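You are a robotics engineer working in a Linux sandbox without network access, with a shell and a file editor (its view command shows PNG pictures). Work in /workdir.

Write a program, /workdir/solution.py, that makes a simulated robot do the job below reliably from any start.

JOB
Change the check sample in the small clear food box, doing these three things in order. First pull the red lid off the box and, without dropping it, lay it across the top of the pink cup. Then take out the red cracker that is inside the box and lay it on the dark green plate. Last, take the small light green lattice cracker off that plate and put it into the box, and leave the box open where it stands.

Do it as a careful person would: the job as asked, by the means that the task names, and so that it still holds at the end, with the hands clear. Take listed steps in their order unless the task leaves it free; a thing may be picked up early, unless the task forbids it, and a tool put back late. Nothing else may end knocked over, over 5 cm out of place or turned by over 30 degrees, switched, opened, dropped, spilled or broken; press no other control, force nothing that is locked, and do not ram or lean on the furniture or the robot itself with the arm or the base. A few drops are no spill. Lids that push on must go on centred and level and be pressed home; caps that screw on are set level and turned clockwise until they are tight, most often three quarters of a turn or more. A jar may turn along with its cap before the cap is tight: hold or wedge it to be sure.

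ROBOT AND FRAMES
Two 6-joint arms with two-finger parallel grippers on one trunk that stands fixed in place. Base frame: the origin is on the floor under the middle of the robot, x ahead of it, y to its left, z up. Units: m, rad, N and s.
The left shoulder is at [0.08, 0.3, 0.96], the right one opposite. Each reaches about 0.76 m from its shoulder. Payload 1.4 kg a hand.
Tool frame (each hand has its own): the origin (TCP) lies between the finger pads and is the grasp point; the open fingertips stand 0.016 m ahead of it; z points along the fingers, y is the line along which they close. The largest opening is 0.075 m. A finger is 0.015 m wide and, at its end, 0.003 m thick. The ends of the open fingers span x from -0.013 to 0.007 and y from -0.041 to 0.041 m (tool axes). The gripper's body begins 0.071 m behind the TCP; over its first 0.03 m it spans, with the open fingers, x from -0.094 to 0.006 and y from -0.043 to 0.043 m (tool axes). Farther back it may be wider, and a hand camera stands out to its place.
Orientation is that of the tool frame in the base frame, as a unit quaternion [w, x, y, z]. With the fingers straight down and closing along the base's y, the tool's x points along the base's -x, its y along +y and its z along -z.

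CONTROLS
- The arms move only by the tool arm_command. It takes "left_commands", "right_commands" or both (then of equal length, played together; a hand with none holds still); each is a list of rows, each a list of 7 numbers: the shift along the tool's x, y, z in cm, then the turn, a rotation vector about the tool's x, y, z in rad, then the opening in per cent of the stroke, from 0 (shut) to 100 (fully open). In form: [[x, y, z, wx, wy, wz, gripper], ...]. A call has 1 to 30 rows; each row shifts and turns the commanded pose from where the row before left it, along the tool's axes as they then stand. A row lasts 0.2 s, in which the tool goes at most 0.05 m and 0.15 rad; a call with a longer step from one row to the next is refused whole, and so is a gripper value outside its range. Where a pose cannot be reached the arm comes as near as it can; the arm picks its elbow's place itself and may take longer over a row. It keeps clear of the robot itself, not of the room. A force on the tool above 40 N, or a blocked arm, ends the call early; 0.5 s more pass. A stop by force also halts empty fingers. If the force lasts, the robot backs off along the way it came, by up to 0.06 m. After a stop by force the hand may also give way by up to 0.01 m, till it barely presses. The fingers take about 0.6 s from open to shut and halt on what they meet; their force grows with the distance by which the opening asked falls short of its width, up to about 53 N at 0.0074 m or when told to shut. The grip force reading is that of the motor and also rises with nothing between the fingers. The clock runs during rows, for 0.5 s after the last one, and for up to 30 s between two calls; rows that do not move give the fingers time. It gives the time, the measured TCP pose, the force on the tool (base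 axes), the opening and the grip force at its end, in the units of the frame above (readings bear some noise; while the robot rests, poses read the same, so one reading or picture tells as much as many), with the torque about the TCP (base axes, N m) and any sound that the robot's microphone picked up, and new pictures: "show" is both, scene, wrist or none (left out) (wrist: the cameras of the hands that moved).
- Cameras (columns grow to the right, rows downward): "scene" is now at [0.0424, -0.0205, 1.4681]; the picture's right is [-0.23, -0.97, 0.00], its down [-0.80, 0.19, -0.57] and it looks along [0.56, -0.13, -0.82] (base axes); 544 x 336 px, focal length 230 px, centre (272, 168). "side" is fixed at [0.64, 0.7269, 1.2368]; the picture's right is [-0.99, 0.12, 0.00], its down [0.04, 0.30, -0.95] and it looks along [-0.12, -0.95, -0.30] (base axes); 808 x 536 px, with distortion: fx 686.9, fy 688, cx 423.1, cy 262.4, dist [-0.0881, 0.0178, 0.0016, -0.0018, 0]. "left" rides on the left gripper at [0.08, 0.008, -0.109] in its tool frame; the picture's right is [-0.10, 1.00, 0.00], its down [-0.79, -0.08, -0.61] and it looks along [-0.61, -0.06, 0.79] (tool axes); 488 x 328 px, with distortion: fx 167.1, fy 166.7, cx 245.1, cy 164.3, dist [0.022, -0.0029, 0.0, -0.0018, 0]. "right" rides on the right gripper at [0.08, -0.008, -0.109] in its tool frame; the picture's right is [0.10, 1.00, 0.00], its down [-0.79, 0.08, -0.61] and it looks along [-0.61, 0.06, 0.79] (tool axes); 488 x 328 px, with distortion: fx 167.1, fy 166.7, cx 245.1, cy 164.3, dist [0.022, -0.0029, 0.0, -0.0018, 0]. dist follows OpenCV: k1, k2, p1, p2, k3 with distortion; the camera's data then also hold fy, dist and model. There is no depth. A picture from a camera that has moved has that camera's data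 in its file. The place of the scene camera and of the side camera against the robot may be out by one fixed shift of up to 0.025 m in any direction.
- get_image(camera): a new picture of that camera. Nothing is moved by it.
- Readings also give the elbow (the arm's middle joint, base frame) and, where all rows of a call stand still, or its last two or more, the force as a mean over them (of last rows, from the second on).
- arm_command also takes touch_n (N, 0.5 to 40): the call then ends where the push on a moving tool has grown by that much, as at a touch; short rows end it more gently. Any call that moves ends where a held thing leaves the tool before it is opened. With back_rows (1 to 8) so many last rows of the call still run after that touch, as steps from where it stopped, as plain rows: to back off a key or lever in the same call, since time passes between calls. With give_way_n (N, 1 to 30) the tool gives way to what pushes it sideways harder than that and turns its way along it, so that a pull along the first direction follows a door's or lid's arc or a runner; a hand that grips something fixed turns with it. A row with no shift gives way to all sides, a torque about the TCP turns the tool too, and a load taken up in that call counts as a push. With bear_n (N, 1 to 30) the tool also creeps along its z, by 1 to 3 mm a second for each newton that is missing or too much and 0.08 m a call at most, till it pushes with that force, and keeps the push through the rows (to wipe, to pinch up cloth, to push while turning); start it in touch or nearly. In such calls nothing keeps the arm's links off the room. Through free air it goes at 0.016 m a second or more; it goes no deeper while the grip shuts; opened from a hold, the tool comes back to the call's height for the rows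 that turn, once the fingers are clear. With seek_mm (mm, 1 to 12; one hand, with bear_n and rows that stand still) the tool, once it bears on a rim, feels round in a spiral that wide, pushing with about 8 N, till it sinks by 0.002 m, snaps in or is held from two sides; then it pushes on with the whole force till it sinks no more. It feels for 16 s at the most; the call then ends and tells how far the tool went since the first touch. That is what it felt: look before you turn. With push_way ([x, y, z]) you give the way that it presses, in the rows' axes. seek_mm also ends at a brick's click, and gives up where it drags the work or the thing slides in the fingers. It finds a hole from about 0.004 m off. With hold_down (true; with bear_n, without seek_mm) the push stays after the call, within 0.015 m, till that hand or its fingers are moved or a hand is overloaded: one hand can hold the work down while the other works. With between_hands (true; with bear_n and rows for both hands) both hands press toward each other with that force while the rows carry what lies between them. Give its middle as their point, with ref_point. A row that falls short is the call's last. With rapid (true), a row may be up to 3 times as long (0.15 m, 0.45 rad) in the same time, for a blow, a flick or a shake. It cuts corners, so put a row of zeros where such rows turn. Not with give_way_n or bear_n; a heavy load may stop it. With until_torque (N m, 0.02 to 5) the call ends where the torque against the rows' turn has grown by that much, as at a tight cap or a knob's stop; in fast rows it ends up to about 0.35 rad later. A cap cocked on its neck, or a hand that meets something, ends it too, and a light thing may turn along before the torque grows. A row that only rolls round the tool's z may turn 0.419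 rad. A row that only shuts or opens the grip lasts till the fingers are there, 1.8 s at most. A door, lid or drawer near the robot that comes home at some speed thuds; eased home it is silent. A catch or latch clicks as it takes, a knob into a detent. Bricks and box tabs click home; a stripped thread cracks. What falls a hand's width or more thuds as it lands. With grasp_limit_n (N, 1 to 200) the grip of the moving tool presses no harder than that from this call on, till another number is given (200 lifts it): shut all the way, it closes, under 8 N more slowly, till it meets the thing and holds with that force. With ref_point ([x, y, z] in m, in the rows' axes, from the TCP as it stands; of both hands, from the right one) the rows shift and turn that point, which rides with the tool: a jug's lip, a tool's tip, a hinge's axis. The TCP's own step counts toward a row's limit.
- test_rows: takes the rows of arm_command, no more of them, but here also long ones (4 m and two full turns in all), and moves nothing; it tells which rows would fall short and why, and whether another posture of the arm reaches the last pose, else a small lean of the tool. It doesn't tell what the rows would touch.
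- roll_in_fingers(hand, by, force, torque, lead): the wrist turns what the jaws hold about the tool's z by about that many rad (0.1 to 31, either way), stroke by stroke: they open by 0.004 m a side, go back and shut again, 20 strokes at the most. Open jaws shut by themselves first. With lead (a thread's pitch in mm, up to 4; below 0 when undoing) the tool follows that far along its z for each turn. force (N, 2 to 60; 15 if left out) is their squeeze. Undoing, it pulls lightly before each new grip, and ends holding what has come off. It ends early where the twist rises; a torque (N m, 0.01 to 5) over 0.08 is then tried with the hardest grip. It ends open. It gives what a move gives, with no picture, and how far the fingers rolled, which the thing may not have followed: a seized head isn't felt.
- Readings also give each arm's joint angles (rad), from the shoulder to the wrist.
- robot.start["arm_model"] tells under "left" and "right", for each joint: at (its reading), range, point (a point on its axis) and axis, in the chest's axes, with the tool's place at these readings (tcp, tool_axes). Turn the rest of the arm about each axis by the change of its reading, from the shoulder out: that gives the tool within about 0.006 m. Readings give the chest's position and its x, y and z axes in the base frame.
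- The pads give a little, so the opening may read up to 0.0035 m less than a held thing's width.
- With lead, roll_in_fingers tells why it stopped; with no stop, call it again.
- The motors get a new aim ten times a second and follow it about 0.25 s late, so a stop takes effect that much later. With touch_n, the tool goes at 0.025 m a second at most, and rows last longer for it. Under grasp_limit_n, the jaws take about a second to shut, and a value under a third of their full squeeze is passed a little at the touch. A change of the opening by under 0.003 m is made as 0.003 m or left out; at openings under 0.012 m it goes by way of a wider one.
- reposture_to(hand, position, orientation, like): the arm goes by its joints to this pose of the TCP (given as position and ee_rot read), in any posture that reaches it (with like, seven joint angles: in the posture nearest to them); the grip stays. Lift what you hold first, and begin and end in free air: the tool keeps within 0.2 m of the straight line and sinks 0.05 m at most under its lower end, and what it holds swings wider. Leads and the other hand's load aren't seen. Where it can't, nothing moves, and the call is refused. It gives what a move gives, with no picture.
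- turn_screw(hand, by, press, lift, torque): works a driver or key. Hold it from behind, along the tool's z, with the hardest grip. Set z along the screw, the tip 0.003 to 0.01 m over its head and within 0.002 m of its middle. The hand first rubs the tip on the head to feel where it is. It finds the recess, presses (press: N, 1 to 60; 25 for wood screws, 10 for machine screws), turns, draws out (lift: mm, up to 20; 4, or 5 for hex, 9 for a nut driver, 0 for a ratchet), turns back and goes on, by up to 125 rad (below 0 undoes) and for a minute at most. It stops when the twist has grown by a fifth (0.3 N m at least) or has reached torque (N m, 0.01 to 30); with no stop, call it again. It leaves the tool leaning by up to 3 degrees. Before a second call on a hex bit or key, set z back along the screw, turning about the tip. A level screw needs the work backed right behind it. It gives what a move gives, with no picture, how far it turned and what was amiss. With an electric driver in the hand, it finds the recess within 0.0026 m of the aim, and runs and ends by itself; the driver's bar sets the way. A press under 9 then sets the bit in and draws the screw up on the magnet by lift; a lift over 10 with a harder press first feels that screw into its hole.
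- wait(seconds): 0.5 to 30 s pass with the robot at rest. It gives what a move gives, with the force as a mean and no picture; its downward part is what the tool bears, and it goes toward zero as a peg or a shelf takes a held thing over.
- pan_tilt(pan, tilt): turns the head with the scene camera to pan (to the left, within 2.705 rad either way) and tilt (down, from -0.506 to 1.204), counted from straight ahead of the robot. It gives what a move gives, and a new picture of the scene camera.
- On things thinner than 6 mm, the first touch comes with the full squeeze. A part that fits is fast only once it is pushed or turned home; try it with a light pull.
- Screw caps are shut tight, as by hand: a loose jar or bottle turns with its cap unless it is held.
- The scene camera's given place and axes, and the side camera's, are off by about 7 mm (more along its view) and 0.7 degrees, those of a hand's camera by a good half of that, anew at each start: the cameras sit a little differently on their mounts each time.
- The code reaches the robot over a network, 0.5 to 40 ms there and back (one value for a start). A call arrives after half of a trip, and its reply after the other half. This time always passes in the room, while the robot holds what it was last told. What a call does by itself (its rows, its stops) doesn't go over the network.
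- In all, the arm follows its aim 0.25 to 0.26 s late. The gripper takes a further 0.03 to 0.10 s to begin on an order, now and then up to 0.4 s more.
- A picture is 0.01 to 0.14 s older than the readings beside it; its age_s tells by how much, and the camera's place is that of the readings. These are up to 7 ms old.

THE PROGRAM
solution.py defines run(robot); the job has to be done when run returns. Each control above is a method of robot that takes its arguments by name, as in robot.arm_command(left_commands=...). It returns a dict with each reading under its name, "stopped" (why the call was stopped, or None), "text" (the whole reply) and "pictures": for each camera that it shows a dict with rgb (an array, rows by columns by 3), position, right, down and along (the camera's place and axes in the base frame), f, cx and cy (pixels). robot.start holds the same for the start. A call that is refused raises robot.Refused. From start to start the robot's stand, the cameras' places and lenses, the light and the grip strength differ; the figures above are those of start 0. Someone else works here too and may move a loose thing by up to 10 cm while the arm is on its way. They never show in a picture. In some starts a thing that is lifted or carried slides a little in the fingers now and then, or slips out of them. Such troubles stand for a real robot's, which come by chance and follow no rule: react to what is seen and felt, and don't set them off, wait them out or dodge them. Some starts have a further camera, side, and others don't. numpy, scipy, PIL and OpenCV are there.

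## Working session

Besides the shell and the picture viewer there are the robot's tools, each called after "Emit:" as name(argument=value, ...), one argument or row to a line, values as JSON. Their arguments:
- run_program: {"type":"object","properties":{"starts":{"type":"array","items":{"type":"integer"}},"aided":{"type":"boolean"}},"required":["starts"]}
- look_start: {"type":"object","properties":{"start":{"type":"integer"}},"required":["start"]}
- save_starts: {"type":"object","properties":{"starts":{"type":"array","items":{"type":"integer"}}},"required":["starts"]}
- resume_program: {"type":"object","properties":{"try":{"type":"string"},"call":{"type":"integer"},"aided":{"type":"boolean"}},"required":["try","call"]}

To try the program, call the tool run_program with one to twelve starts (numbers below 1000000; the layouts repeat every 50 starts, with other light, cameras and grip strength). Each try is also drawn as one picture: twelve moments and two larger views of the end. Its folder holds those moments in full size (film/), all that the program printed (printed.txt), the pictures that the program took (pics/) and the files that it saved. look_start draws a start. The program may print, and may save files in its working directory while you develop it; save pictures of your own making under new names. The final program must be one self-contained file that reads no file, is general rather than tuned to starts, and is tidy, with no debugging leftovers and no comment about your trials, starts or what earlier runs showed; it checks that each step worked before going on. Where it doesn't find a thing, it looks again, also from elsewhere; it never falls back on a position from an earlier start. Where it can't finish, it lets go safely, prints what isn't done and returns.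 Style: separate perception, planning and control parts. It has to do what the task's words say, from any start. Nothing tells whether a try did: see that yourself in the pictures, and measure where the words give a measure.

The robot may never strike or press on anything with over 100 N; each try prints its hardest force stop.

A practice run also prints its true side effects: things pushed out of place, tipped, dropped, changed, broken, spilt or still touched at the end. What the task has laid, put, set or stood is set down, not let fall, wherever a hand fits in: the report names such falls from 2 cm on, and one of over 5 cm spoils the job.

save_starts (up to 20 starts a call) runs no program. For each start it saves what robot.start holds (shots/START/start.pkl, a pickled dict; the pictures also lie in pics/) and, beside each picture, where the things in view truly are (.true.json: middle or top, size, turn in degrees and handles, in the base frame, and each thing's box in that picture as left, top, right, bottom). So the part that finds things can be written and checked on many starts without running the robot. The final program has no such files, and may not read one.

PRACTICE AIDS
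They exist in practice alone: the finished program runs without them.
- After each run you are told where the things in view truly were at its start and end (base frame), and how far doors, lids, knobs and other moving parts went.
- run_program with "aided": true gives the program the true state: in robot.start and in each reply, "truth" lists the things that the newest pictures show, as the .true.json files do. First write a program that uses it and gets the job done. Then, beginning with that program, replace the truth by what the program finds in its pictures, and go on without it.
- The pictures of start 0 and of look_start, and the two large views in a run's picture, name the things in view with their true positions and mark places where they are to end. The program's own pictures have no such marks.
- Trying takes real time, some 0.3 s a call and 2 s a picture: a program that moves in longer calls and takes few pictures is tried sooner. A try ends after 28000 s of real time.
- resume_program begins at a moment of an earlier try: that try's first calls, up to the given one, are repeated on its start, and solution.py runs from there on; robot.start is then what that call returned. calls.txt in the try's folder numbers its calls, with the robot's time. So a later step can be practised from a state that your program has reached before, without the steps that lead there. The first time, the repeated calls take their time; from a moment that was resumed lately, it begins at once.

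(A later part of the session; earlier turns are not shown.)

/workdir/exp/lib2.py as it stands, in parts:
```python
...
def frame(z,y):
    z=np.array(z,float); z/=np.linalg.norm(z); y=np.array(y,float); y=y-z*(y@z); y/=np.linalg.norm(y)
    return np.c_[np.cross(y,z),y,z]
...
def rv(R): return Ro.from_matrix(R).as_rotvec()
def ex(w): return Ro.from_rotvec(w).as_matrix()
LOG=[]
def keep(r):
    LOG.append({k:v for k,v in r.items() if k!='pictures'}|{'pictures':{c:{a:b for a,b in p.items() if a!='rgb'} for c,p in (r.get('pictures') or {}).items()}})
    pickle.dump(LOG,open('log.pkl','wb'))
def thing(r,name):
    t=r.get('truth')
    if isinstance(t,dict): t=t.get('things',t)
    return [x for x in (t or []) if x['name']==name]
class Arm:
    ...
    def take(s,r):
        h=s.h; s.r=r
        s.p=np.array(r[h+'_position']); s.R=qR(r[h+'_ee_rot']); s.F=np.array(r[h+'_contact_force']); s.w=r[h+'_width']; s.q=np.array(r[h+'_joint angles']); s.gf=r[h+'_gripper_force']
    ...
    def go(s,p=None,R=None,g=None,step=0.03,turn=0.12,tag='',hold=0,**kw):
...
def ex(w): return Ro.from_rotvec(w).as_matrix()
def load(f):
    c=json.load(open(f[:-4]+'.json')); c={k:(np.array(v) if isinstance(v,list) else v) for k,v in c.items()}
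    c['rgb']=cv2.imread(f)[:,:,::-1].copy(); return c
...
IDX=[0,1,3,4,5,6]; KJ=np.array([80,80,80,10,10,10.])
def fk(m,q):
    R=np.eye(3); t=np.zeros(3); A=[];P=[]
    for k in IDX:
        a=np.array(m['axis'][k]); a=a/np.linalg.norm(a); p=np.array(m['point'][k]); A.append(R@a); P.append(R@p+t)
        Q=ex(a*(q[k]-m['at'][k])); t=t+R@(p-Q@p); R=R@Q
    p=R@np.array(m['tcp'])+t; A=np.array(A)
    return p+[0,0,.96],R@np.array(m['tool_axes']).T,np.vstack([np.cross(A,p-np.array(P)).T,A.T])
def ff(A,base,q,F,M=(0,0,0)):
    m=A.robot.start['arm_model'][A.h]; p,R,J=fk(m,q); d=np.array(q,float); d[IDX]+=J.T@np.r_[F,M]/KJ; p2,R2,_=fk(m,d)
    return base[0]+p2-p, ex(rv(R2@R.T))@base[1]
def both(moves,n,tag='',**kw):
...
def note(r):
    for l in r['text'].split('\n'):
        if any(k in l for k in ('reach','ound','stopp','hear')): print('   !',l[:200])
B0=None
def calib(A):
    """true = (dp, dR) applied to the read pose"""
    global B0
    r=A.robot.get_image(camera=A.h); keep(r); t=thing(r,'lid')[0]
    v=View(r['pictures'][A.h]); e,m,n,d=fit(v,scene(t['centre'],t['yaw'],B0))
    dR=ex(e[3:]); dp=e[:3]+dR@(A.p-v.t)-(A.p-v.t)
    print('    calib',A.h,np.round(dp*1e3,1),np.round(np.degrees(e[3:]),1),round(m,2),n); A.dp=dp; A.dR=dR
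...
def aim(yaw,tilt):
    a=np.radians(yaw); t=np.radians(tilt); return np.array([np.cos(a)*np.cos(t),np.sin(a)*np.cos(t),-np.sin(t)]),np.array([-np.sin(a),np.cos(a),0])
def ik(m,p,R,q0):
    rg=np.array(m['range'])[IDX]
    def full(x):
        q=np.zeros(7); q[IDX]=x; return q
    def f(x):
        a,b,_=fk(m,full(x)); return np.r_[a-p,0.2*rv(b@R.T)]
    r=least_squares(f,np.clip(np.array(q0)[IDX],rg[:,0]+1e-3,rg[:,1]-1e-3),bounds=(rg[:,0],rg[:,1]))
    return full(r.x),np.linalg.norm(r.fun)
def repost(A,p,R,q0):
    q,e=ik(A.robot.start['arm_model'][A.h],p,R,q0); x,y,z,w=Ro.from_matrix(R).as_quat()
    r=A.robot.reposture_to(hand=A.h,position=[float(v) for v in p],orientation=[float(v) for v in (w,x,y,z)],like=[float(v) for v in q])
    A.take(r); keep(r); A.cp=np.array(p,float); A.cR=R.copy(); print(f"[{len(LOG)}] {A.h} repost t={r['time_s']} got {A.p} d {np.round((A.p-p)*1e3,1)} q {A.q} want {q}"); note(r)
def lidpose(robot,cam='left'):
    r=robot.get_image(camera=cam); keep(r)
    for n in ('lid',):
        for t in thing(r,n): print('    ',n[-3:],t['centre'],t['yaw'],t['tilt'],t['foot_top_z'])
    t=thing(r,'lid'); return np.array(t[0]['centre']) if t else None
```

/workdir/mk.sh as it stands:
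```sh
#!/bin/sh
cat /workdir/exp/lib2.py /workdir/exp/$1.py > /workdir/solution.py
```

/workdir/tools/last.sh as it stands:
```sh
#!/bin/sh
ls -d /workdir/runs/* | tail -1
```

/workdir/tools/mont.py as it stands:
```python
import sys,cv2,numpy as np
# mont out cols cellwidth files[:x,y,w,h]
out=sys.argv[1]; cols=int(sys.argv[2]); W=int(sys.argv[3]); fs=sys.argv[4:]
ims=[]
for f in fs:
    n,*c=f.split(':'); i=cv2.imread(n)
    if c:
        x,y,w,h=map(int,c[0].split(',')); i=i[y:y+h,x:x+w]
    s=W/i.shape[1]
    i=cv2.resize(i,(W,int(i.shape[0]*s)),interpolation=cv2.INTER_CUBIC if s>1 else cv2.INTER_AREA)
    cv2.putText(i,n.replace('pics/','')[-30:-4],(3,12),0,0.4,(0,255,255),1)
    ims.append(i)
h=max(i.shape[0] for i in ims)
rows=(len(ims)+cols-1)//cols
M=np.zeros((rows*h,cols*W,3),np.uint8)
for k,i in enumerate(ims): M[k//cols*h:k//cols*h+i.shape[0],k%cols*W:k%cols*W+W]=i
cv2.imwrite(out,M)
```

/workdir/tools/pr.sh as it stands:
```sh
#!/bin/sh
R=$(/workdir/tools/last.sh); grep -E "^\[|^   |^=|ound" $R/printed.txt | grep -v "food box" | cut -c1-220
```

```bash
cd /workdir && tools/pr.sh | head -42; R=runs/026_start6/pics; ls $R/*.png | xargs -n1 basename | tr '\n' ' '
```

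```text
[1] right  t=12.5 cmd [0.4147 0.0584 0.8384] got [0.4115 0.0587 0.8381] d(mm) [-3.2  0.3 -0.3] rot [-0.3 -0.2  0.1] F [-2.5 -7.4  2.5] w 0.075 gf 0.1 stop None
[2] right fix t=13.2 cmd [0.4179 0.058  0.8387] got [0.4139 0.0575 0.8359] d(mm) [-4.  -0.5 -2.8] rot [-0.5  0.   0.2] F [-1.  -1.3  0.7] w 0.075 gf 0.1 stop None
     lid [0.5, 0.03, 0.859] 0.0 0 [0.851, 0.868]
[4] right  t=13.9 cmd [0.424  0.0548 0.8384] got [0.4211 0.0548 0.836 ] d(mm) [-2.9  0.  -2.4] rot [-0.2  0.2  0.1] F [-2.  -7.7  1.8] w 0.075 gf 0.1 stop None
[5] right fix t=14.6 cmd [0.4269 0.0548 0.8408] got [0.4231 0.0546 0.8365] d(mm) [-3.8 -0.2 -4.3] rot [-0.4  0.3  0.2] F [0.8 2.7 0.6] w 0.075 gf 0.1 stop None
     lid [0.5, 0.03, 0.859] 0.0 0 [0.851, 0.868]
[7] right  t=15.3 cmd [0.4334 0.0512 0.8384] got [0.4296 0.0515 0.8365] d(mm) [-3.8  0.3 -1.9] rot [-0.4  0.2  0. ] F [-1.3 -1.4  1. ] w 0.075 gf 0.1 stop None
[8] right fix t=16.1 cmd [0.4371 0.0509 0.8403] got [0.4333 0.0517 0.8368] d(mm) [-3.8  0.8 -3.5] rot [-0.2  0.   0.1] F [-0.8  1.9  1. ] w 0.075 gf 0.0 stop None
     lid [0.504, 0.03, 0.859] 1.0 0 [0.851, 0.868]
     lid [0.504, 0.03, 0.859] 1.0 0 [0.851, 0.868]
     lid [0.504, 0.03, 0.859] 1.0 0 [0.851, 0.868]
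[12] right  t=17.6 cmd [0.4371 0.0509 0.8403] got [0.4332 0.0515 0.8366] d(mm) [-3.9  0.6 -3.7] rot [-0.3  0.   0.1] F [-1.3 -1.3  1. ] w 0.0685 gf 12.4 stop None
     lid [0.505, 0.032, 0.859] 0.0 0 [0.851, 0.868]
[14] right  t=18.7 cmd [0.4371 0.0509 0.8403] got [0.4333 0.0515 0.8366] d(mm) [-3.8  0.6 -3.7] rot [-0.3  0.   0.1] F [-0.9 -0.9  0.8] w 0.0683 gf 21.4 stop None
     lid [0.505, 0.032, 0.859] 0.0 0 [0.851, 0.868]
[16] right  t=19.8 cmd [0.4371 0.0509 0.8403] got [0.4333 0.0515 0.8366] d(mm) [-3.8  0.6 -3.7] rot [-0.3  0.   0.1] F [-1.   0.  -0.2] w 0.0678 gf 54.1 stop None
     lid [0.505, 0.032, 0.859] 0.0 0 [0.851, 0.868]
[18] left  t=21.1 cmd [0.482  0.114  0.8685] got [0.4837 0.1135 0.8835] d(mm) [ 1.7 -0.5 15. ] rot [-0.7 -1.4 -0.1] F [-5.1 -0.2  5.3] w 0.0335 gf 0.0 stop None
[19] left fix t=21.9 cmd [0.4803 0.1145 0.8535] got [0.4827 0.1141 0.8675] d(mm) [ 2.4 -0.4 14. ] rot [-0.8 -2.4 -0.3] F [-1.1  0.3  0.9] w 0.0335 gf 0.0 stop None
[20] left fix t=22.6 cmd [0.4796 0.1144 0.8545] got [0.4832 0.1143 0.8671] d(mm) [ 3.6 -0.1 12.6] rot [-0.9 -2.3 -0.2] F [ 2.1 -1.  -0.1] w 0.0335 gf 0.0 stop None
     lid [0.505, 0.031, 0.859] 0.0 0 [0.851, 0.868]
[22] left  t=24.8 cmd [0.482  0.085  0.8685] got [0.4842 0.0903 0.873 ] d(mm) [2.2 5.3 4.5] rot [-0.5 -0.2  0.7] F [ 2.3  1.  -4. ] w 0.0335 gf 0.2 stop None
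[23] left fix t=25.5 cmd [0.4798 0.0797 0.864 ] got [0.4843 0.0873 0.8715] d(mm) [4.5 7.6 7.5] rot [-0.6 -0.9  1.1] F [-2.4  3.3  0.2] w 0.0335 gf 0.4 stop None
[24] left fix t=26.2 cmd [0.4775 0.0774 0.861 ] got [0.4845 0.0865 0.8713] d(mm) [ 7.   9.1 10.3] rot [-0.7 -1.4  1.5] F [0.3 4.4 1.5] w 0.0335 gf 0.0 stop None
     lid [0.508, 0.024, 0.859] -2.0 0 [0.851, 0.868]
     lid [0.508, 0.024, 0.859] -2.0 0 [0.851, 0.868]
[27] left  t=27.8 cmd [0.4775 0.0774 0.861 ] got [0.4809 0.0774 0.8707] d(mm) [3.4 0.  9.7] rot [-0.7 -1.   0.5] F [ 3.2 -0.4  1. ] w 0.0163 gf 15.7 stop stopped in row 1 (right hand): the held thing left the tool; the c
   ! stopped in row 1 (right hand): the held thing left the tool; the commanded pose is now the measured one
     lid [0.531, 0.011, 0.862] 2.0 5 [0.85, 0.875]
[29] left  t=29.1 cmd [0.4809 0.0774 0.8707] got [0.4809 0.0776 0.8706] d(mm) [ 0.   0.2 -0.1] rot [0. 0. 0.] F [ 2.3  0.  -0.2] w 0.0155 gf 57.0 stop None
     lid [0.531, 0.011, 0.862] 2.0 5 [0.85, 0.875]
   R w 0.0
[31] left V=0 t=30.6 cmd [0.4809 0.0774 0.8707] got [0.4808 0.0776 0.8706] F [ 1.6  0.3 -0.1] w 0.0155 gf 57.0 stop None
[31] right V=0 t=30.6 cmd [0.4289 0.0465 0.8168] got [0.4325 0.0482 0.8282] F [0.8 1.  3.5] w 0.0 gf 41.9 stop None
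     lid [0.531, 0.011, 0.862] 2.0 5 [0.85, 0.874]
[33] left V=4 t=32.1 cmd [0.4838 0.0771 0.8841] got [0.4816 0.0775 0.8752] F [-0.6 -0.4 -3.3] w 0.0155 gf 56.8 stop None
[33] right V=4 t=32.1 cmd [0.4194 0.0412 0.7939] got [0.4315 0.0485 0.8263] F [-0.2 -1.4  7.1] w 0.0 gf 41.6 stop None
     lid [0.532, 0.011, 0.867] 2.0 4 [0.855, 0.879]
[35] left V=8 t=33.6 cmd [0.4863 0.0769 0.8974] got [0.4839 0.0773 0.8846] F [-0.8 -0.7 -2.6] w 0.0155 gf 56.5 stop None
[35] right V=8 t=33.6 cmd [0.4088 0.0349 0.7719] got [0.4311 0.048  0.8248] F [ 0.  -3.9 10.8] w 0.0 gf 41.8 stop None
     lid [0.534, 0.011, 0.878] 2.0 4 [0.864, 0.892]
[37] left V=12 t=35.2 cmd [0.4882 0.0768 0.9108] got [0.486  0.077  0.8983] F [ 0.   0.4 -3.4] w 0.0155 gf 57.2 stop None
018_side.png 021_right.png 024_right.png 027_right.png 028_left.png 029_side.png 032_right.png 034_right.png 036_right.png 040_left.png 045_left.png 046_side.png 048_left.png 050_left.png 053_left.png 055_left.png 057_left.png 059_left.png 062_left.png 063_side.png 
```

```bash
cd /workdir && R=runs/026_start6/pics; python3 tools/mont.py view/a.png 2 800 $R/036_right.png:90,20,330,220 $R/029_side.png:380,210,270,180 $R/040_left.png:80,40,330,220 $R/045_left.png:80,40,330,220 $R/046_side.png:380,210,270,180 $R/048_left.png:80,40,330,220
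```

```text
(no output)
```

View /workdir/view/a.png

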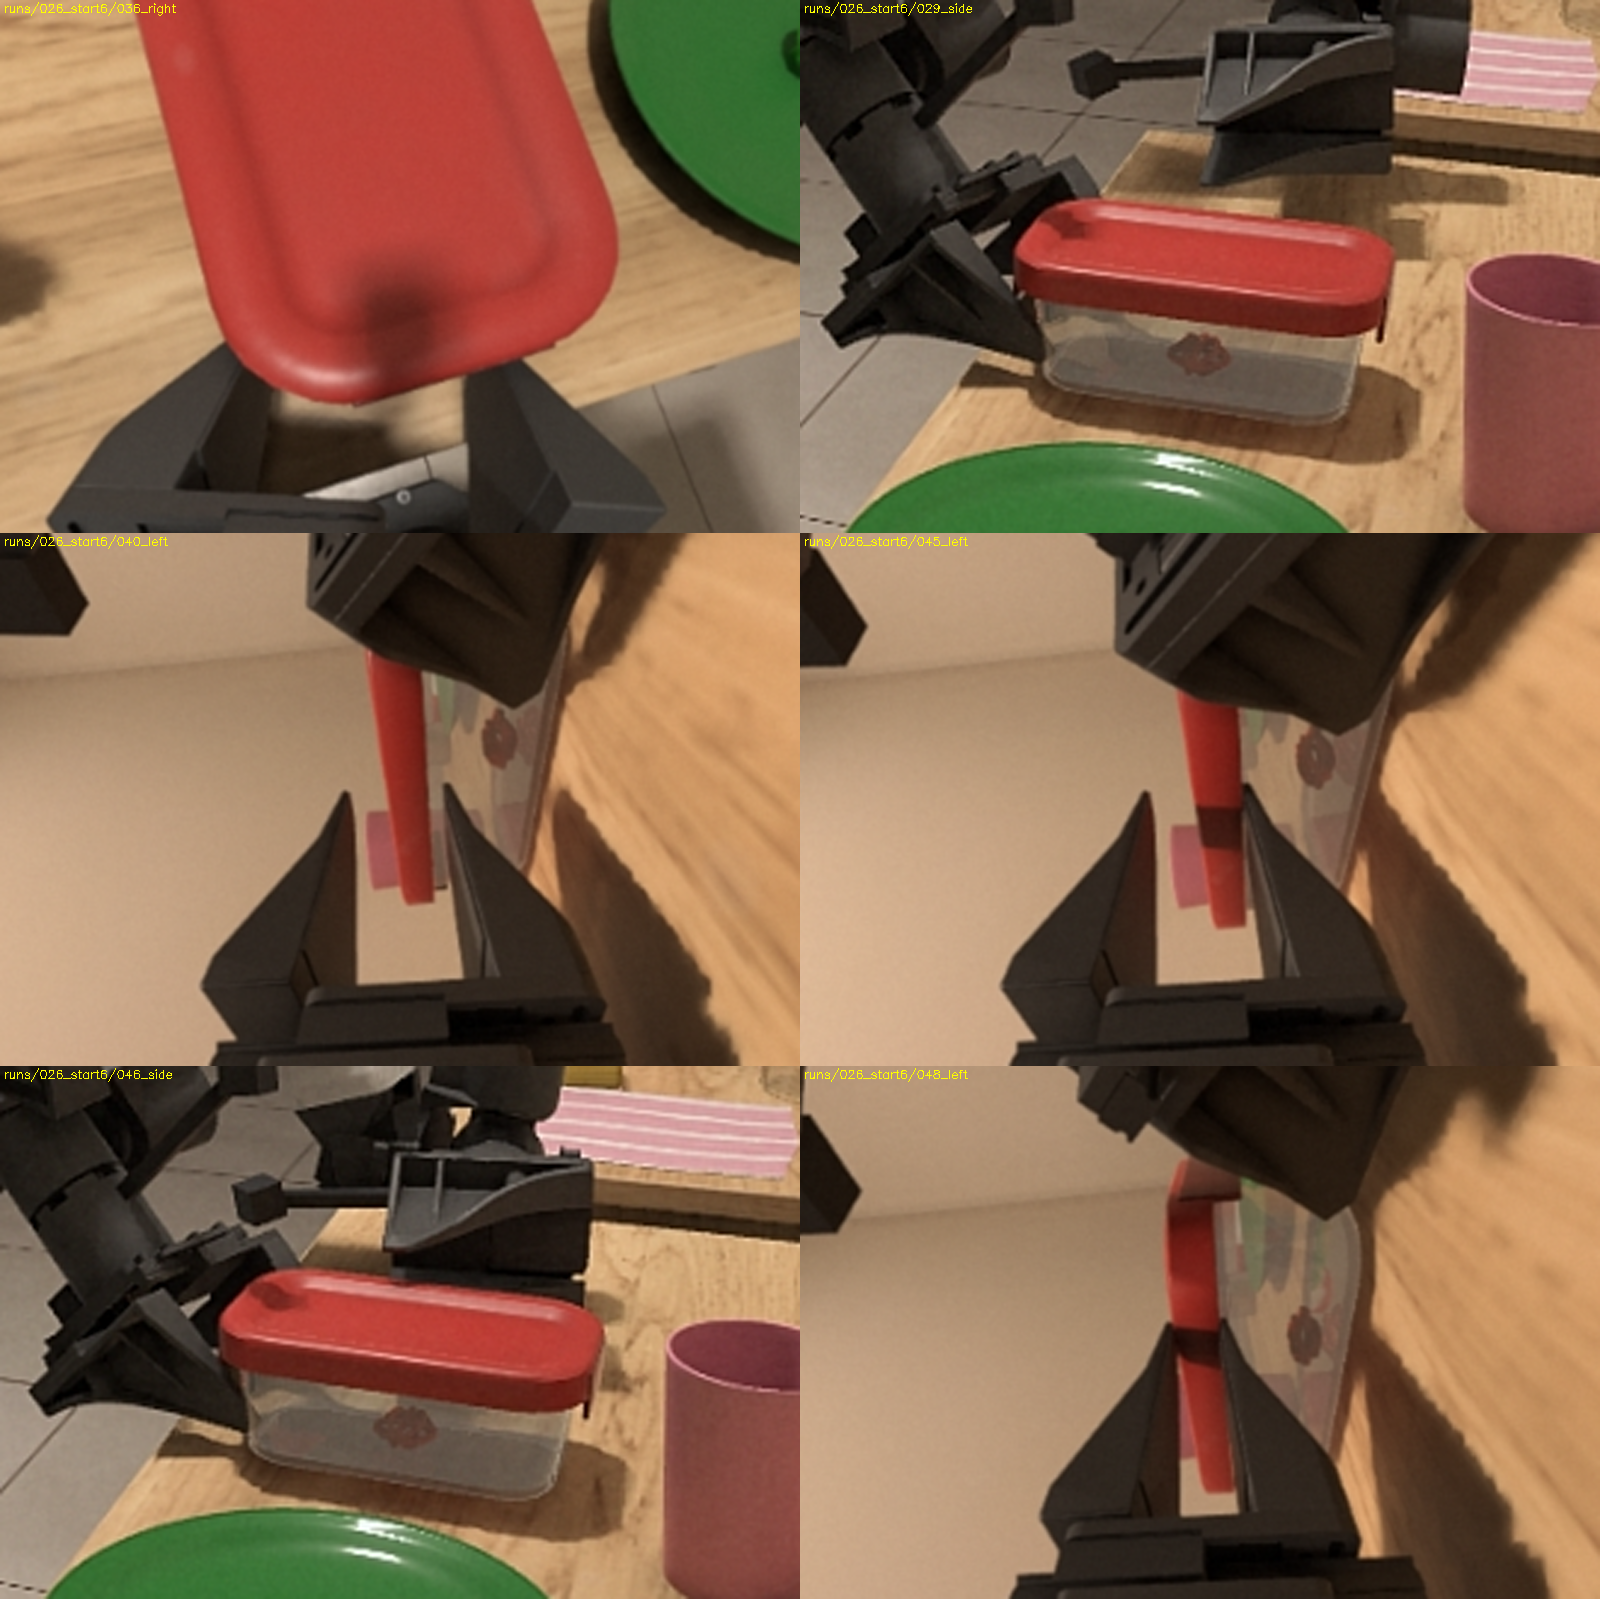

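```bash
cd /workdir && cat > exp/e23.py <<'EOF'
def run(robot):
    import io,contextlib
    L=Arm(robot,'left'); Rr=Arm(robot,'right'); rng=np.random.default_rng(0); out=[]
    b=np.array(thing(robot.start,'lid')[0]['centre']); b[2]=0.8
    S=frame((0.1,-1,-.07),(0,0,-1))
    with contextlib.redirect_stdout(io.StringIO()):
        L.go(b+[-0.01,0.2,0.11],frame((0,-1,-1),(0,0,-1)),g=45)
        L.go(b+[-0.02,0.15,0.12],S)
        z,y=aim(-21,43); O=frame(z,-y)
        Rr.go([0.38,-0.25,0.97])
        repost(Rr,b+[-0.1,0,0.14],O,[1,.9,0,1.5,.6,2.4,-1.7])
        base={A:(A.cp.copy(),A.cR.copy()) for A in (L,Rr)}
        for k in range(40):
            sc=1 if k<20 else 0.3
            both([(A,base[A][0]+rng.uniform(-.02,.02,3)*sc,ex(rng.uniform(-.08,.08,3)*sc)@base[A][1],None) for A in (L,Rr)],2)
            for A in (L,Rr): out.append((A.h,A.cp.copy(),A.cR.copy(),A.p.copy(),A.R.copy(),A.q.copy(),A.F.copy()))
    pickle.dump((robot.start['arm_model'],out),open('lag.pkl','wb'))
EOF
./mk.sh e23
```

```text
(no output)
```

Emit:
run_program(
  starts=[6,1,3],
  aided=true,
)

```text
start 6: the program ran to its end; ended at 44 s after 44 calls; force stops 0; side effects: none; picture: runs/027_start6/film.png
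truly, at the start (base frame, m): food box middle [0.5, 0.03, 0.83], turned 0.0 degrees; cracker middle [0.5, 0.03, 0.812], turned -90.0 degrees; side plate middle [0.51, -0.18, 0.81], turned -90.0 degrees; cracker middle [0.51, -0.18, 0.814], turned -90.0 degrees; marker pen middle [0.63, -0.351, 0.808], turned -90.0 degrees; lid middle [0.5, 0.03, 0.859], turned 0.0 degrees; marker cap middle [0.682, -0.351, 0.809], turned -90.0 degrees; top right chest drawer middle [0.554, -0.194, 0.644], slid to 0.0 (shut 0.0, open 0.343); top left chest drawer middle [0.554, 0.194, 0.644], slid to 0.0 (shut 0.0, open 0.343); dial middle [0.71, -0.3, 0.848], turned to 0.0 degrees (shut 0.0, open 355.0); kitchen timer middle [0.71, -0.3, 0.817], turned -90.0 degrees; plastic cup middle [0.66, -0.05, 0.85], turned -90.0 degrees; tumbler middle [0.78, 0.33, 0.846], turned -90.0 degrees; dish cloth middle [0.582, 0.638, 0.801], its own corners [[0.478, 0.747, 0.801], [0.472, 0.54, 0.801], [0.681, 0.533, 0.801], [0.686, 0.74, 0.802]], 100% lying open
truly, at the end (base frame, m): food box middle [0.5, 0.03, 0.83], turned 0.0 degrees; cracker middle [0.5, 0.03, 0.812], turned -90.0 degrees; side plate middle [0.51, -0.18, 0.81], turned -90.0 degrees; cracker middle [0.51, -0.18, 0.814], turned -90.0 degrees; lid middle [0.5, 0.03, 0.859], turned 0.0 degrees; top left chest drawer middle [0.554, 0.194, 0.644], slid to 0.0 (shut 0.0, open 0.343); plastic cup middle [0.66, -0.05, 0.85], turned -90.0 degrees; tumbler middle [0.78, 0.33, 0.846], turned -90.0 degrees; top right chest drawer middle [0.554, -0.194, 0.644], slid to 0.0 (shut 0.0, open 0.343)
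truly, parts that move: top right chest drawer slides from 0 (shut) to 343 (open) mm: 0 at the start, 0 to 0 on the way, 0 at the end; top left chest drawer slides from 0 (shut) to 343 (open) mm: 0 at the start, 0 to 0 on the way, 0 at the end; dial turns from 0 (shut) to 355 (open) degrees: 0 at the start, 0 to 0 on the way, 0 at the end

start 1: the program ran to its end; ended at 43 s after 44 calls; force stops 0; side effects: none; picture: runs/027_start1/film.png
truly, at the start (base frame, m): food box middle [0.45, 0.13, 0.83], turned 0.0 degrees; cracker middle [0.45, 0.13, 0.812], turned -90.0 degrees; side plate middle [0.46, -0.08, 0.81], turned -90.0 degrees; cracker middle [0.46, -0.08, 0.814], turned -90.0 degrees; lid middle [0.45, 0.13, 0.859], turned 0.0 degrees; marker pen middle [0.58, -0.251, 0.808], turned -90.0 degrees; marker cap middle [0.632, -0.251, 0.809], turned -90.0 degrees; top left chest drawer middle [0.504, 0.294, 0.644], slid to 0.0 (shut 0.0, open 0.343); dial middle [0.66, -0.2, 0.848], turned to 0.0 degrees (shut 0.0, open 355.0); kitchen timer middle [0.66, -0.2, 0.817], turned -90.0 degrees; plastic cup middle [0.61, 0.05, 0.85], turned -90.0 degrees; top right chest drawer middle [0.504, -0.094, 0.644], slid to 0.0 (shut 0.0, open 0.343); tumbler middle [0.73, 0.43, 0.846], turned -90.0 degrees
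truly, at the end (base frame, m): food box middle [0.45, 0.13, 0.83], turned 0.0 degrees; cracker middle [0.45, 0.13, 0.812], turned -90.0 degrees; side plate middle [0.46, -0.08, 0.81], turned -90.0 degrees; cracker middle [0.46, -0.08, 0.814], turned -90.0 degrees; lid middle [0.45, 0.13, 0.859], turned 0.0 degrees; top left chest drawer middle [0.504, 0.294, 0.644], slid to 0.0 (shut 0.0, open 0.343); plastic cup middle [0.61, 0.05, 0.85], turned -90.0 degrees; tumbler middle [0.73, 0.43, 0.846], turned -90.0 degrees; top right chest drawer middle [0.504, -0.094, 0.644], slid to 0.0 (shut 0.0, open 0.343); dish cloth middle [0.532, 0.738, 0.801], its own corners [[0.428, 0.847, 0.801], [0.422, 0.64, 0.801], [0.631, 0.633, 0.801], [0.636, 0.84, 0.802]], 100% lying open
truly, parts that move: top left chest drawer slides from 0 (shut) to 343 (open) mm: 0 at the start, 0 to 0 on the way, 0 at the end; dial turns from 0 (shut) to 355 (open) degrees: 0 at the start, 0 to 0 on the way, 0 at the end; top right chest drawer slides from 0 (shut) to 343 (open) mm: 0 at the start, 0 to 0 on the way, 0 at the end

start 3: the program ran to its end; ended at 44 s after 44 calls; force stops 0; side effects: none; picture: runs/027_start3/film.png
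truly, at the start (base frame, m): food box middle [0.4, 0.08, 0.83], turned 0.0 degrees; cracker middle [0.4, 0.08, 0.812], turned -90.0 degrees; side plate middle [0.41, -0.13, 0.81], turned -90.0 degrees; cracker middle [0.41, -0.13, 0.814], turned -90.0 degrees; marker pen middle [0.53, -0.301, 0.808], turned -90.0 degrees; marker cap middle [0.582, -0.301, 0.809], turned -90.0 degrees; lid middle [0.4, 0.08, 0.859], turned 0.0 degrees; dial middle [0.61, -0.25, 0.848], turned to 0.0 degrees (shut 0.0, open 355.0); kitchen timer middle [0.61, -0.25, 0.817], turned -90.0 degrees; top left chest drawer middle [0.454, 0.244, 0.644], slid to 0.0 (shut 0.0, open 0.343); top right chest drawer middle [0.454, -0.144, 0.644], slid to 0.0 (shut 0.0, open 0.343); tumbler middle [0.68, 0.38, 0.846], turned -90.0 degrees; plastic cup middle [0.56, 0.0, 0.85], turned -90.0 degrees; dish cloth middle [0.482, 0.688, 0.801], its own corners [[0.378, 0.797, 0.801], [0.372, 0.59, 0.801], [0.581, 0.583, 0.801], [0.586, 0.79, 0.802]], 100% lying open
truly, at the end (base frame, m): food box middle [0.4, 0.08, 0.83], turned 0.0 degrees; cracker middle [0.4, 0.08, 0.812], turned -90.0 degrees; side plate middle [0.41, -0.13, 0.81], turned -90.0 degrees; cracker middle [0.41, -0.13, 0.814], turned -90.0 degrees; lid middle [0.4, 0.08, 0.859], turned 0.0 degrees; top left chest drawer middle [0.454, 0.244, 0.644], slid to 0.0 (shut 0.0, open 0.343); plastic cup middle [0.56, 0.0, 0.85], turned -90.0 degrees; tumbler middle [0.68, 0.38, 0.846], turned -90.0 degrees; top right chest drawer middle [0.454, -0.144, 0.644], slid to 0.0 (shut 0.0, open 0.343)
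truly, parts that move: dial turns from 0 (shut) to 355 (open) degrees: 0 at the start, 0 to 0 on the way, 0 at the end; top left chest drawer slides from 0 (shut) to 343 (open) mm: 0 at the start, 0 to 0 on the way, 0 at the end; top right chest drawer slides from 0 (shut) to 343 (open) mm: 0 at the start, 0 to 0 on the way, 0 at the end
```

```bash
cd /workdir && cat > /tmp/lag.py <<'EOF'
exec(open('/workdir/exp/lib2.py').read())
np.set_printoptions(precision=1,suppress=True,linewidth=200)
for s in (6,1,3):
    AM,out=pickle.load(open(f'runs/027_start{s}/lag.pkl','rb'))
    for h in ('left','right'):
        o=[x for x in out if x[0]==h]; m=AM[h]
        e=np.array([np.r_[fk(m,x[5])[0]-x[3],rv(fk(m,x[5])[1]@x[4].T)] for x in o])
        Q=np.array([x[5][IDX] for x in o])
        C=np.array([ik(m,x[1]+ee[:3],ex(ee[3:])@x[2],x[5])[0][IDX] for x,ee in zip(o,e)])
        lag=(C-Q)[1:]; dq=np.diff(Q,axis=0)
        print(s,h,'fk err mm',e.mean(0)*1e3,e.std(0)*1e3,'q',np.round(Q[0]*10))
        for j in range(6):
            up=dq[:,j]>0.004; dn=dq[:,j]<-0.004; st=abs(dq[:,j])<0.0025
            f=lambda a:'%6.1f±%4.1f(%2d)'%(a.mean()*1e3,a.std()*1e3,len(a)) if len(a) else ' '*15
            print('   j',j,'up',f(lag[up,j]),'down',f(lag[dn,j]),'still',f(lag[st,j]), 'range %.0f %.0f'%(lag[:,j].min()*1e3,lag[:,j].max()*1e3))
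EOF
python3 /tmp/lag.py
```

```text
6 left fk err mm [ 0.  -0.1  0.  -0.1 -0.1  0. ] [0.2 0.2 0.3 0.8 1.3 0.9] q [-1.  9. 14.  9.  1. -0.]
   j 0 up    4.5± 2.9(13) down   -0.3± 1.1(14) still    1.6± 2.0(10) range -2 8
   j 1 up   -5.2±14.1(20) down  -20.3±22.3(14) still  -14.4±25.0( 4) range -58 24
   j 2 up   30.2±28.5(17) down   16.2±23.6(22) still                 range -25 88
   j 3 up  -32.3±49.9(22) down  -49.7±57.1(17) still                 range -188 53
   j 4 up    6.8± 5.4(12) down   -6.7± 5.5(11) still   -0.6± 4.7(13) range -12 14
   j 5 up   37.5±47.2(15) down   22.8±38.5(24) still                 range -50 146
6 right fk err mm [ 0.  -0.   0.  -0.1  0.1 -0.2] [0.2 0.2 0.4 1.1 1.2 1.2] q [ 11.   7.  14.  10.  24. -17.]
   j 0 up    2.6± 2.4(14) down   -3.0± 2.9(15) still    2.4± 3.4( 8) range -11 9
   j 1 up   17.3±10.3(16) down   -4.8± 9.1(13) still    5.7± 7.8(10) range -27 28
   j 2 up    8.3± 7.0(17) down   -1.9± 6.8(18) still    2.6± 3.7( 3) range -19 23
   j 3 up   -0.1± 5.2(17) down   -6.7± 6.3(20) still   -7.2± 0.5( 2) range -21 11
   j 4 up    8.8±10.2(18) down   -3.2± 9.6(11) still    9.5± 6.6( 8) range -21 24
   j 5 up   -0.1± 2.8(20) down   -6.1± 4.2(13) still   -3.3± 3.5( 4) range -14 6
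1 left fk err mm [ 0.  -0.  -0.1 -0.2 -0.1 -0.1] [0.2 0.2 0.3 0.9 1.2 0.9] q [-3.  9. 11. 15.  7. -5.]
   j 0 up    1.5± 3.0(12) down   -0.7± 1.9( 8) still    0.1± 0.7(15) range -5 9
   j 1 up    3.9± 8.0(17) down   -0.6± 6.3( 9) still   -2.6±11.8(13) range -25 31
   j 2 up    2.2± 4.5(12) down   -3.6± 5.4(15) still    4.1±11.6( 9) range -20 37
   j 3 up    1.2± 3.3(16) down   -2.8± 8.3(12) still    0.5± 5.6( 8) range -27 11
   j 4 up    7.5± 8.2(11) down   -2.7± 5.8(11) still    0.1± 3.0(15) range -12 23
   j 5 up    2.9± 6.3(13) down    0.1± 2.8(21) still    1.8± 3.6( 5) range -8 15
1 right fk err mm [-0.   0.1  0.1 -0.   0.3  0. ] [0.2 0.3 0.3 1.3 1.  1.1] q [ 13.  12.   5.  15.  24. -15.]
   j 0 up    1.9± 2.8(12) down   -0.7± 1.4(10) still    0.0± 2.5(15) range -6 9
   j 1 up   -1.8±15.7(14) down   -4.6±12.0(19) still   -0.0± 0.1( 5) range -46 33
   j 2 up    5.0±13.5(17) down    6.4±22.3(17) still    0.0± 0.0( 5) range -19 89
   j 3 up   -1.5±10.0(16) down   -5.7±12.0(17) still    0.0± 0.0( 6) range -39 13
   j 4 up    4.6± 6.8(13) down   -4.5± 6.6(12) still    0.1± 1.7(13) range -20 20
   j 5 up    0.8± 2.8(16) down   -1.6± 6.5(15) still    3.9± 5.6( 6) range -19 12
3 left fk err mm [ 0.1 -0.1  0.1 -0.1 -0.7 -0. ] [0.2 0.2 0.2 1.  1.1 1. ] q [-3.  9. 17. 15.  2. -8.]
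   j 0 up    6.9± 6.0(15) down    0.3± 5.4(15) still    4.8± 4.2( 8) range -10 16
   j 1 up   11.0±17.5(22) down    6.3±28.3(11) still    9.9±18.0( 6) range -30 49
   j 2 up  -20.5±31.5(12) down  -21.1±19.3(22) still   -1.5± 3.0( 5) range -60 22
   j 3 up   25.5±31.5(19) down   39.9±50.3(16) still    0.0± 0.0( 3) range -30 112
   j 4 up    4.6± 6.8(15) down   -7.2± 7.4(11) still   -4.9± 4.6(12) range -18 18
   j 5 up  -38.7±51.7(19) down  -33.3±36.9(18) still    0.0± 0.0( 1) range -125 22
3 right fk err mm [ 0.   0.  -0.1 -0.1  0.2  0. ] [0.2 0.2 0.3 1.4 1.3 1.2] q [ 13.   9.  10.  14.  23. -13.]
   j 0 up    2.9± 2.9(15) down   -1.5± 1.9(13) still   -1.1± 5.5( 3) range -8 8
   j 1 up    1.8± 9.1(16) down  -11.2±14.1(13) still   -9.0± 9.1( 8) range -38 29
   j 2 up    9.9± 9.1(16) down   -1.4±10.6(22) still   19.9± 0.0( 1) range -21 30
   j 3 up   -1.5± 7.0(21) down  -11.4± 9.4(17) still                 range -28 10
   j 4 up    9.3± 6.9(15) down   -5.7± 7.8(13) still    1.6± 6.1(10) range -21 19
   j 5 up   -1.0± 4.6(17) down  -12.2± 6.5(15) still   -6.2± 4.0( 6) range -20 7
```

```bash
cd /workdir && cat >> exp/lib2.py <<'EOF'
QUIET=False
def mv(A,p,R=None,tol=0.0012,n=6,**kw):
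    """true pose target, persistent offset"""
    import io,contextlib
    p=np.array(p,float)-A.dp; R=A.tR if R is None else A.dR.T@R
    if not hasattr(A,'tp'): A.tp,A.tR=A.p.copy(),A.R.copy()
    with contextlib.redirect_stdout(io.StringIO()):
        r=A.go(A.cp+p-A.tp,R@A.tR.T@A.cR,**kw); A.tp,A.tR=p,R; last=1; k=0
        for k in range(n):
            e=p-A.p; w=rv(R@A.R.T); d=max(np.linalg.norm(e),np.linalg.norm(w)*0.1)
            if d<tol or r['stopped']: break
            g=1.6 if d>0.7*last else 0.9; last=d
            r=A.go(A.cp+g*e,ex(g*w)@A.cR)
    print(f"[{len(LOG)}] {A.h} mv t={r['time_s']} it {k} true {A.p+A.dp} err {np.round((A.p-p)*1e3,1)} {np.round(np.degrees(rv(A.R@R.T)),1)} off {np.round((A.cp-A.p)*1e3,1)} F {A.F} w {A.w} {r['stopped'] or ''}"); note(r)
    return r
def skew(beta,s,tilt,h0):
    Bp=np.array([-0.073+s,-0.014-s,0]); Ap=np.array([Bp[0]+(0.052+s)*np.tan(np.radians(beta)),0.038,0])
    z,y=aim(-beta,tilt); return (Ap+Bp)/2-0.016*z+[0,0,h0],frame(z,-y),aim(-beta,0)[0]
def lidfull(robot,cam):
    r=robot.get_image(camera=cam); keep(r); t=thing(r,'lid')[0]; print('     lid',t['centre'],t['yaw'],t['tilt'],t['foot_top_z'])
    return np.array([*t['centre'][:2],0.8]),ex([0,0,np.radians(t['yaw'])])
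EOF
cat > exp/e24.py <<'EOF'
def run(robot):
    global B0
    L=Arm(robot,'left'); Rr=Arm(robot,'right')
    b=np.array(thing(robot.start,'lid')[0]['centre']); B0=b[:2].copy(); b[2]=0.8
    S=frame((0.1,-1,-.02),(0,0,-1))
    L.go(b+[-0.01,0.2,0.11],frame((0,-1,-1),(0,0,-1)),g=60)
    L.go(b+[-0.02,0.15,0.09],S); calib(L)
    p,O,h=skew(21,0.012,43,0.011)
    Rr.go([0.38,-0.25,0.97])
    repost(Rr,b+p-0.05*h+[0,0,0.10],O,[1,.9,0,1.5,.6,2.4,-1.7]); calib(Rr)
    mv(L,b+[-0.028,0.09,0.0595],S); calib(L); lidpose(robot,'right')
    mv(L,b+[-0.025,0.07,0.0595],S,step=0.005); calib(L)
    mv(L,b+[-0.023,0.053,0.0595],S,step=0.005); lidpose(robot);lidpose(robot,'right'); lidpose(robot,'side')
    L.go(g=0,hold=3,grasp_limit_n=10); lidpose(robot)
    L.go(g=0,hold=3,grasp_limit_n=200); lidpose(robot); lidpose(robot,'right')
EOF
./mk.sh e24
```

```text
(no output)
```

Emit:
run_program(
  starts=[6],
  aided=true,
)

```text
start 6: the program ran to its end; ended at 25 s after 34 calls; force stops 0; side effects: food box/cap is still touched; picture: runs/028_start6/film.png
truly, at the start (base frame, m): food box middle [0.5, 0.03, 0.83], turned 0.0 degrees; cracker middle [0.5, 0.03, 0.812], turned -90.0 degrees; side plate middle [0.51, -0.18, 0.81], turned -90.0 degrees; cracker middle [0.51, -0.18, 0.814], turned -90.0 degrees; marker pen middle [0.63, -0.351, 0.808], turned -90.0 degrees; lid middle [0.5, 0.03, 0.859], turned 0.0 degrees; marker cap middle [0.682, -0.351, 0.809], turned -90.0 degrees; top right chest drawer middle [0.554, -0.194, 0.644], slid to 0.0 (shut 0.0, open 0.343); top left chest drawer middle [0.554, 0.194, 0.644], slid to 0.0 (shut 0.0, open 0.343); dial middle [0.71, -0.3, 0.848], turned to 0.0 degrees (shut 0.0, open 355.0); kitchen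 timer middle [0.71, -0.3, 0.817], turned -90.0 degrees; plastic cup middle [0.66, -0.05, 0.85], turned -90.0 degrees; tumbler middle [0.78, 0.33, 0.846], turned -90.0 degrees; dish cloth middle [0.582, 0.638, 0.801], its own corners [[0.478, 0.747, 0.801], [0.472, 0.54, 0.801], [0.681, 0.533, 0.801], [0.686, 0.74, 0.802]], 100% lying open
truly, at the end (base frame, m): food box middle [0.501, 0.026, 0.831], turned 1.0 degrees; cracker middle [0.5, 0.027, 0.813], turned -89.0 degrees; side plate middle [0.51, -0.18, 0.81], turned -90.0 degrees; cracker middle [0.51, -0.18, 0.814], turned -90.0 degrees; lid middle [0.501, 0.026, 0.86], turned 1.0 degrees; plastic cup middle [0.66, -0.05, 0.85], turned -90.0 degrees; top left chest drawer middle [0.554, 0.194, 0.644], slid to 0.0 (shut 0.0, open 0.343); top right chest drawer middle [0.554, -0.194, 0.644], slid to 0.0 (shut 0.0, open 0.343); tumbler middle [0.78, 0.33, 0.846], turned -90.0 degrees; dial middle [0.71, -0.3, 0.848], turned to 0.0 degrees (shut 0.0, open 355.0); kitchen timer middle [0.71, -0.3, 0.817], turned -90.0 degrees
truly, parts that move: top right chest drawer slides from 0 (shut) to 343 (open) mm: 0 at the start, 0 to 0 on the way, 0 at the end; top left chest drawer slides from 0 (shut) to 343 (open) mm: 0 at the start, 0 to 0 on the way, 0 at the end; dial turns from 0 (shut) to 355 (open) degrees: 0 at the start, 0 to 0 on the way, 0 at the end; middle left chest drawer slides from 0 (shut) to 343 (open) mm: 0 at the start, 0 to 0 on the way, 0 at the end
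[1] left  t=1.9 cmd [0.49 0.23 0.91] got [0.489  0.2302 0.9121] d(mm) [-1.   0.2  2.1] rot [ 0.5 -0.3 -0. ] F [-1.3 -0.7  0.5] w 0.045 gf 0.0 stop None
[2] left  t=3.9 cmd [0.48 0.18 0.89] got [0.4781 0.183  0.8929] d(mm) [-1.9  3.   2.9] rot [ 1.5  0.  -0.5] F [-7.  -3.2  3.2] w 0.045 gf 0.0 stop None
    calib left [-13.4   4.3  -5.8] [ 2.2 -3.  -0.7] 0.24 102
[4] right  t=5.2 cmd [ 0.38 -0.25  0.97] got [ 0.379  -0.2513  0.964 ] d(mm) [-1.  -1.3 -6. ] rot [-0.   0.9 -0.1] F [-1.1 -0.9 -2.4] w 0.075 gf 0.0 stop None
[5] right repost t=6.6 got [0.3919 0.0596 0.9272] d [-1.8  1.5  5.3] q [ 1.14   0.773  0.     1.302  0.981  2.382 -1.669] want [ 1.135   0.787   0.      1.3026  0.9776  2.3886 -1.6723]
    calib right [  4.   -8.3 -15.4] [-1.6  2.8  0.3] 0.12 246
[13] left mv t=11.9 it 5 true [0.4682 0.17   0.8744] err [-3.8 50.  14.9] [ 3.1 -1.5 -1.4] off [0. 0. 0.] F [ 6.2  1.5 -4.8] w 0.045 
   ! left hand out of reach, approached as far as the arm can: row 1 (row 1: joint 5 at its end (1 is at the shoulder); short by 0.026 m and 0.035 rad)
    calib left [-5.8  4.8 -7.5] [ 2.2 -3.6  0.3] 0.15 112
     lid [0.5, 0.03, 0.859] 0.0 0 [0.851, 0.868]
[18] left mv t=15.4 it 2 true [0.4745 0.1005 0.8596] err [-0.5  0.5  0.1] [-0.  -0.6  0. ] off [ 1.1  0.1 -9.8] F [-4.4  0.6  4.3] w 0.045 
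    calib left [-5.7 -7.4 -1.4] [ 0.6 -5.9  3.1] 0.17 121
[26] left mv t=20.7 it 5 true [0.477  0.0827 0.859 ] err [ 0.  -0.3 -0.5] [-0.1  0.5  0.2] off [-0.5  1.2 -6. ] F [-0.4 -1.   1.2] w 0.045 
     lid [0.5, 0.026, 0.859] 1.0 0 [0.851, 0.868]
     lid [0.5, 0.026, 0.859] 1.0 0 [0.851, 0.868]
     lid [0.5, 0.026, 0.859] 1.0 0 [0.851, 0.868]
[30] left  t=24.1 cmd [0.4822 0.0913 0.8544] got [0.4832 0.0899 0.8637] d(mm) [ 1.  -1.4  9.3] rot [-0.2 -1.7 -0.2] F [-1.4  0.1  1.6] w 0.0166 gf 6.9 stop None
     lid [0.501, 0.026, 0.86] 1.0 0 [0.851, 0.869]
[32] left  t=25.4 cmd [0.4822 0.0913 0.8544] got [0.4833 0.0899 0.8639] d(mm) [ 1.1 -1.4  9.5] rot [-0.2 -2.  -0.1] F [-2.5  1.3  2.4] w 0.0159 gf 54.5 stop None
     lid [0.501, 0.026, 0.86] 1.0 0 [0.851, 0.869]
     lid [0.501, 0.026, 0.86] 1.0 0 [0.851, 0.869]
```

```bash
cd /workdir && cat > exp/e25.py <<'EOF'
def run(robot):
    global B0
    L=Arm(robot,'left'); Rr=Arm(robot,'right'); L.g=0; B0=np.array([.5,.03])
    Rr.dp=np.array([7,-11,-15.5])*1e-3; Rr.dR=ex(np.radians([-1.9,2.9,.3]))
    b,Y=lidfull(robot,'right')
    p,O,h=skew(21,0.012,43,0.011); p=b+Y@p; O=Y@O; h=Y@h
    mv(Rr,p-0.04*h+[0,0,0.03],O,n=0)
    mv(Rr,p-0.025*h,O); lidpose(robot,'right')
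    mv(Rr,p-0.003*h,O,step=0.005); lidpose(robot,'right'); lidpose(robot,'side')
    for n in (10,200):
        Rr.go(g=0,hold=2,grasp_limit_n=n); c=lidpose(robot,'right')
        if Rr.w<0.045: return
    L.take(Rr.r)
    bl=(L.cp.copy(),L.cR.copy()); br=(Rr.cp.copy(),Rr.cR.copy()); ql=L.q.copy(); qr=Rr.q.copy()
    for V in (4,8,12,15,18,21,24,27,30,33):
        r=both([(L,*ff(L,bl,ql,[0,0,V]),0),(Rr,*ff(Rr,br,qr,[0,0,-V-3]),0)],5,tag=f'V={V}'); lidpose(robot)
        if r['stopped'] or L.p[2]>0.89: break
    lidpose(robot,'side')
EOF
./mk.sh e25
```

```text
(no output)
```

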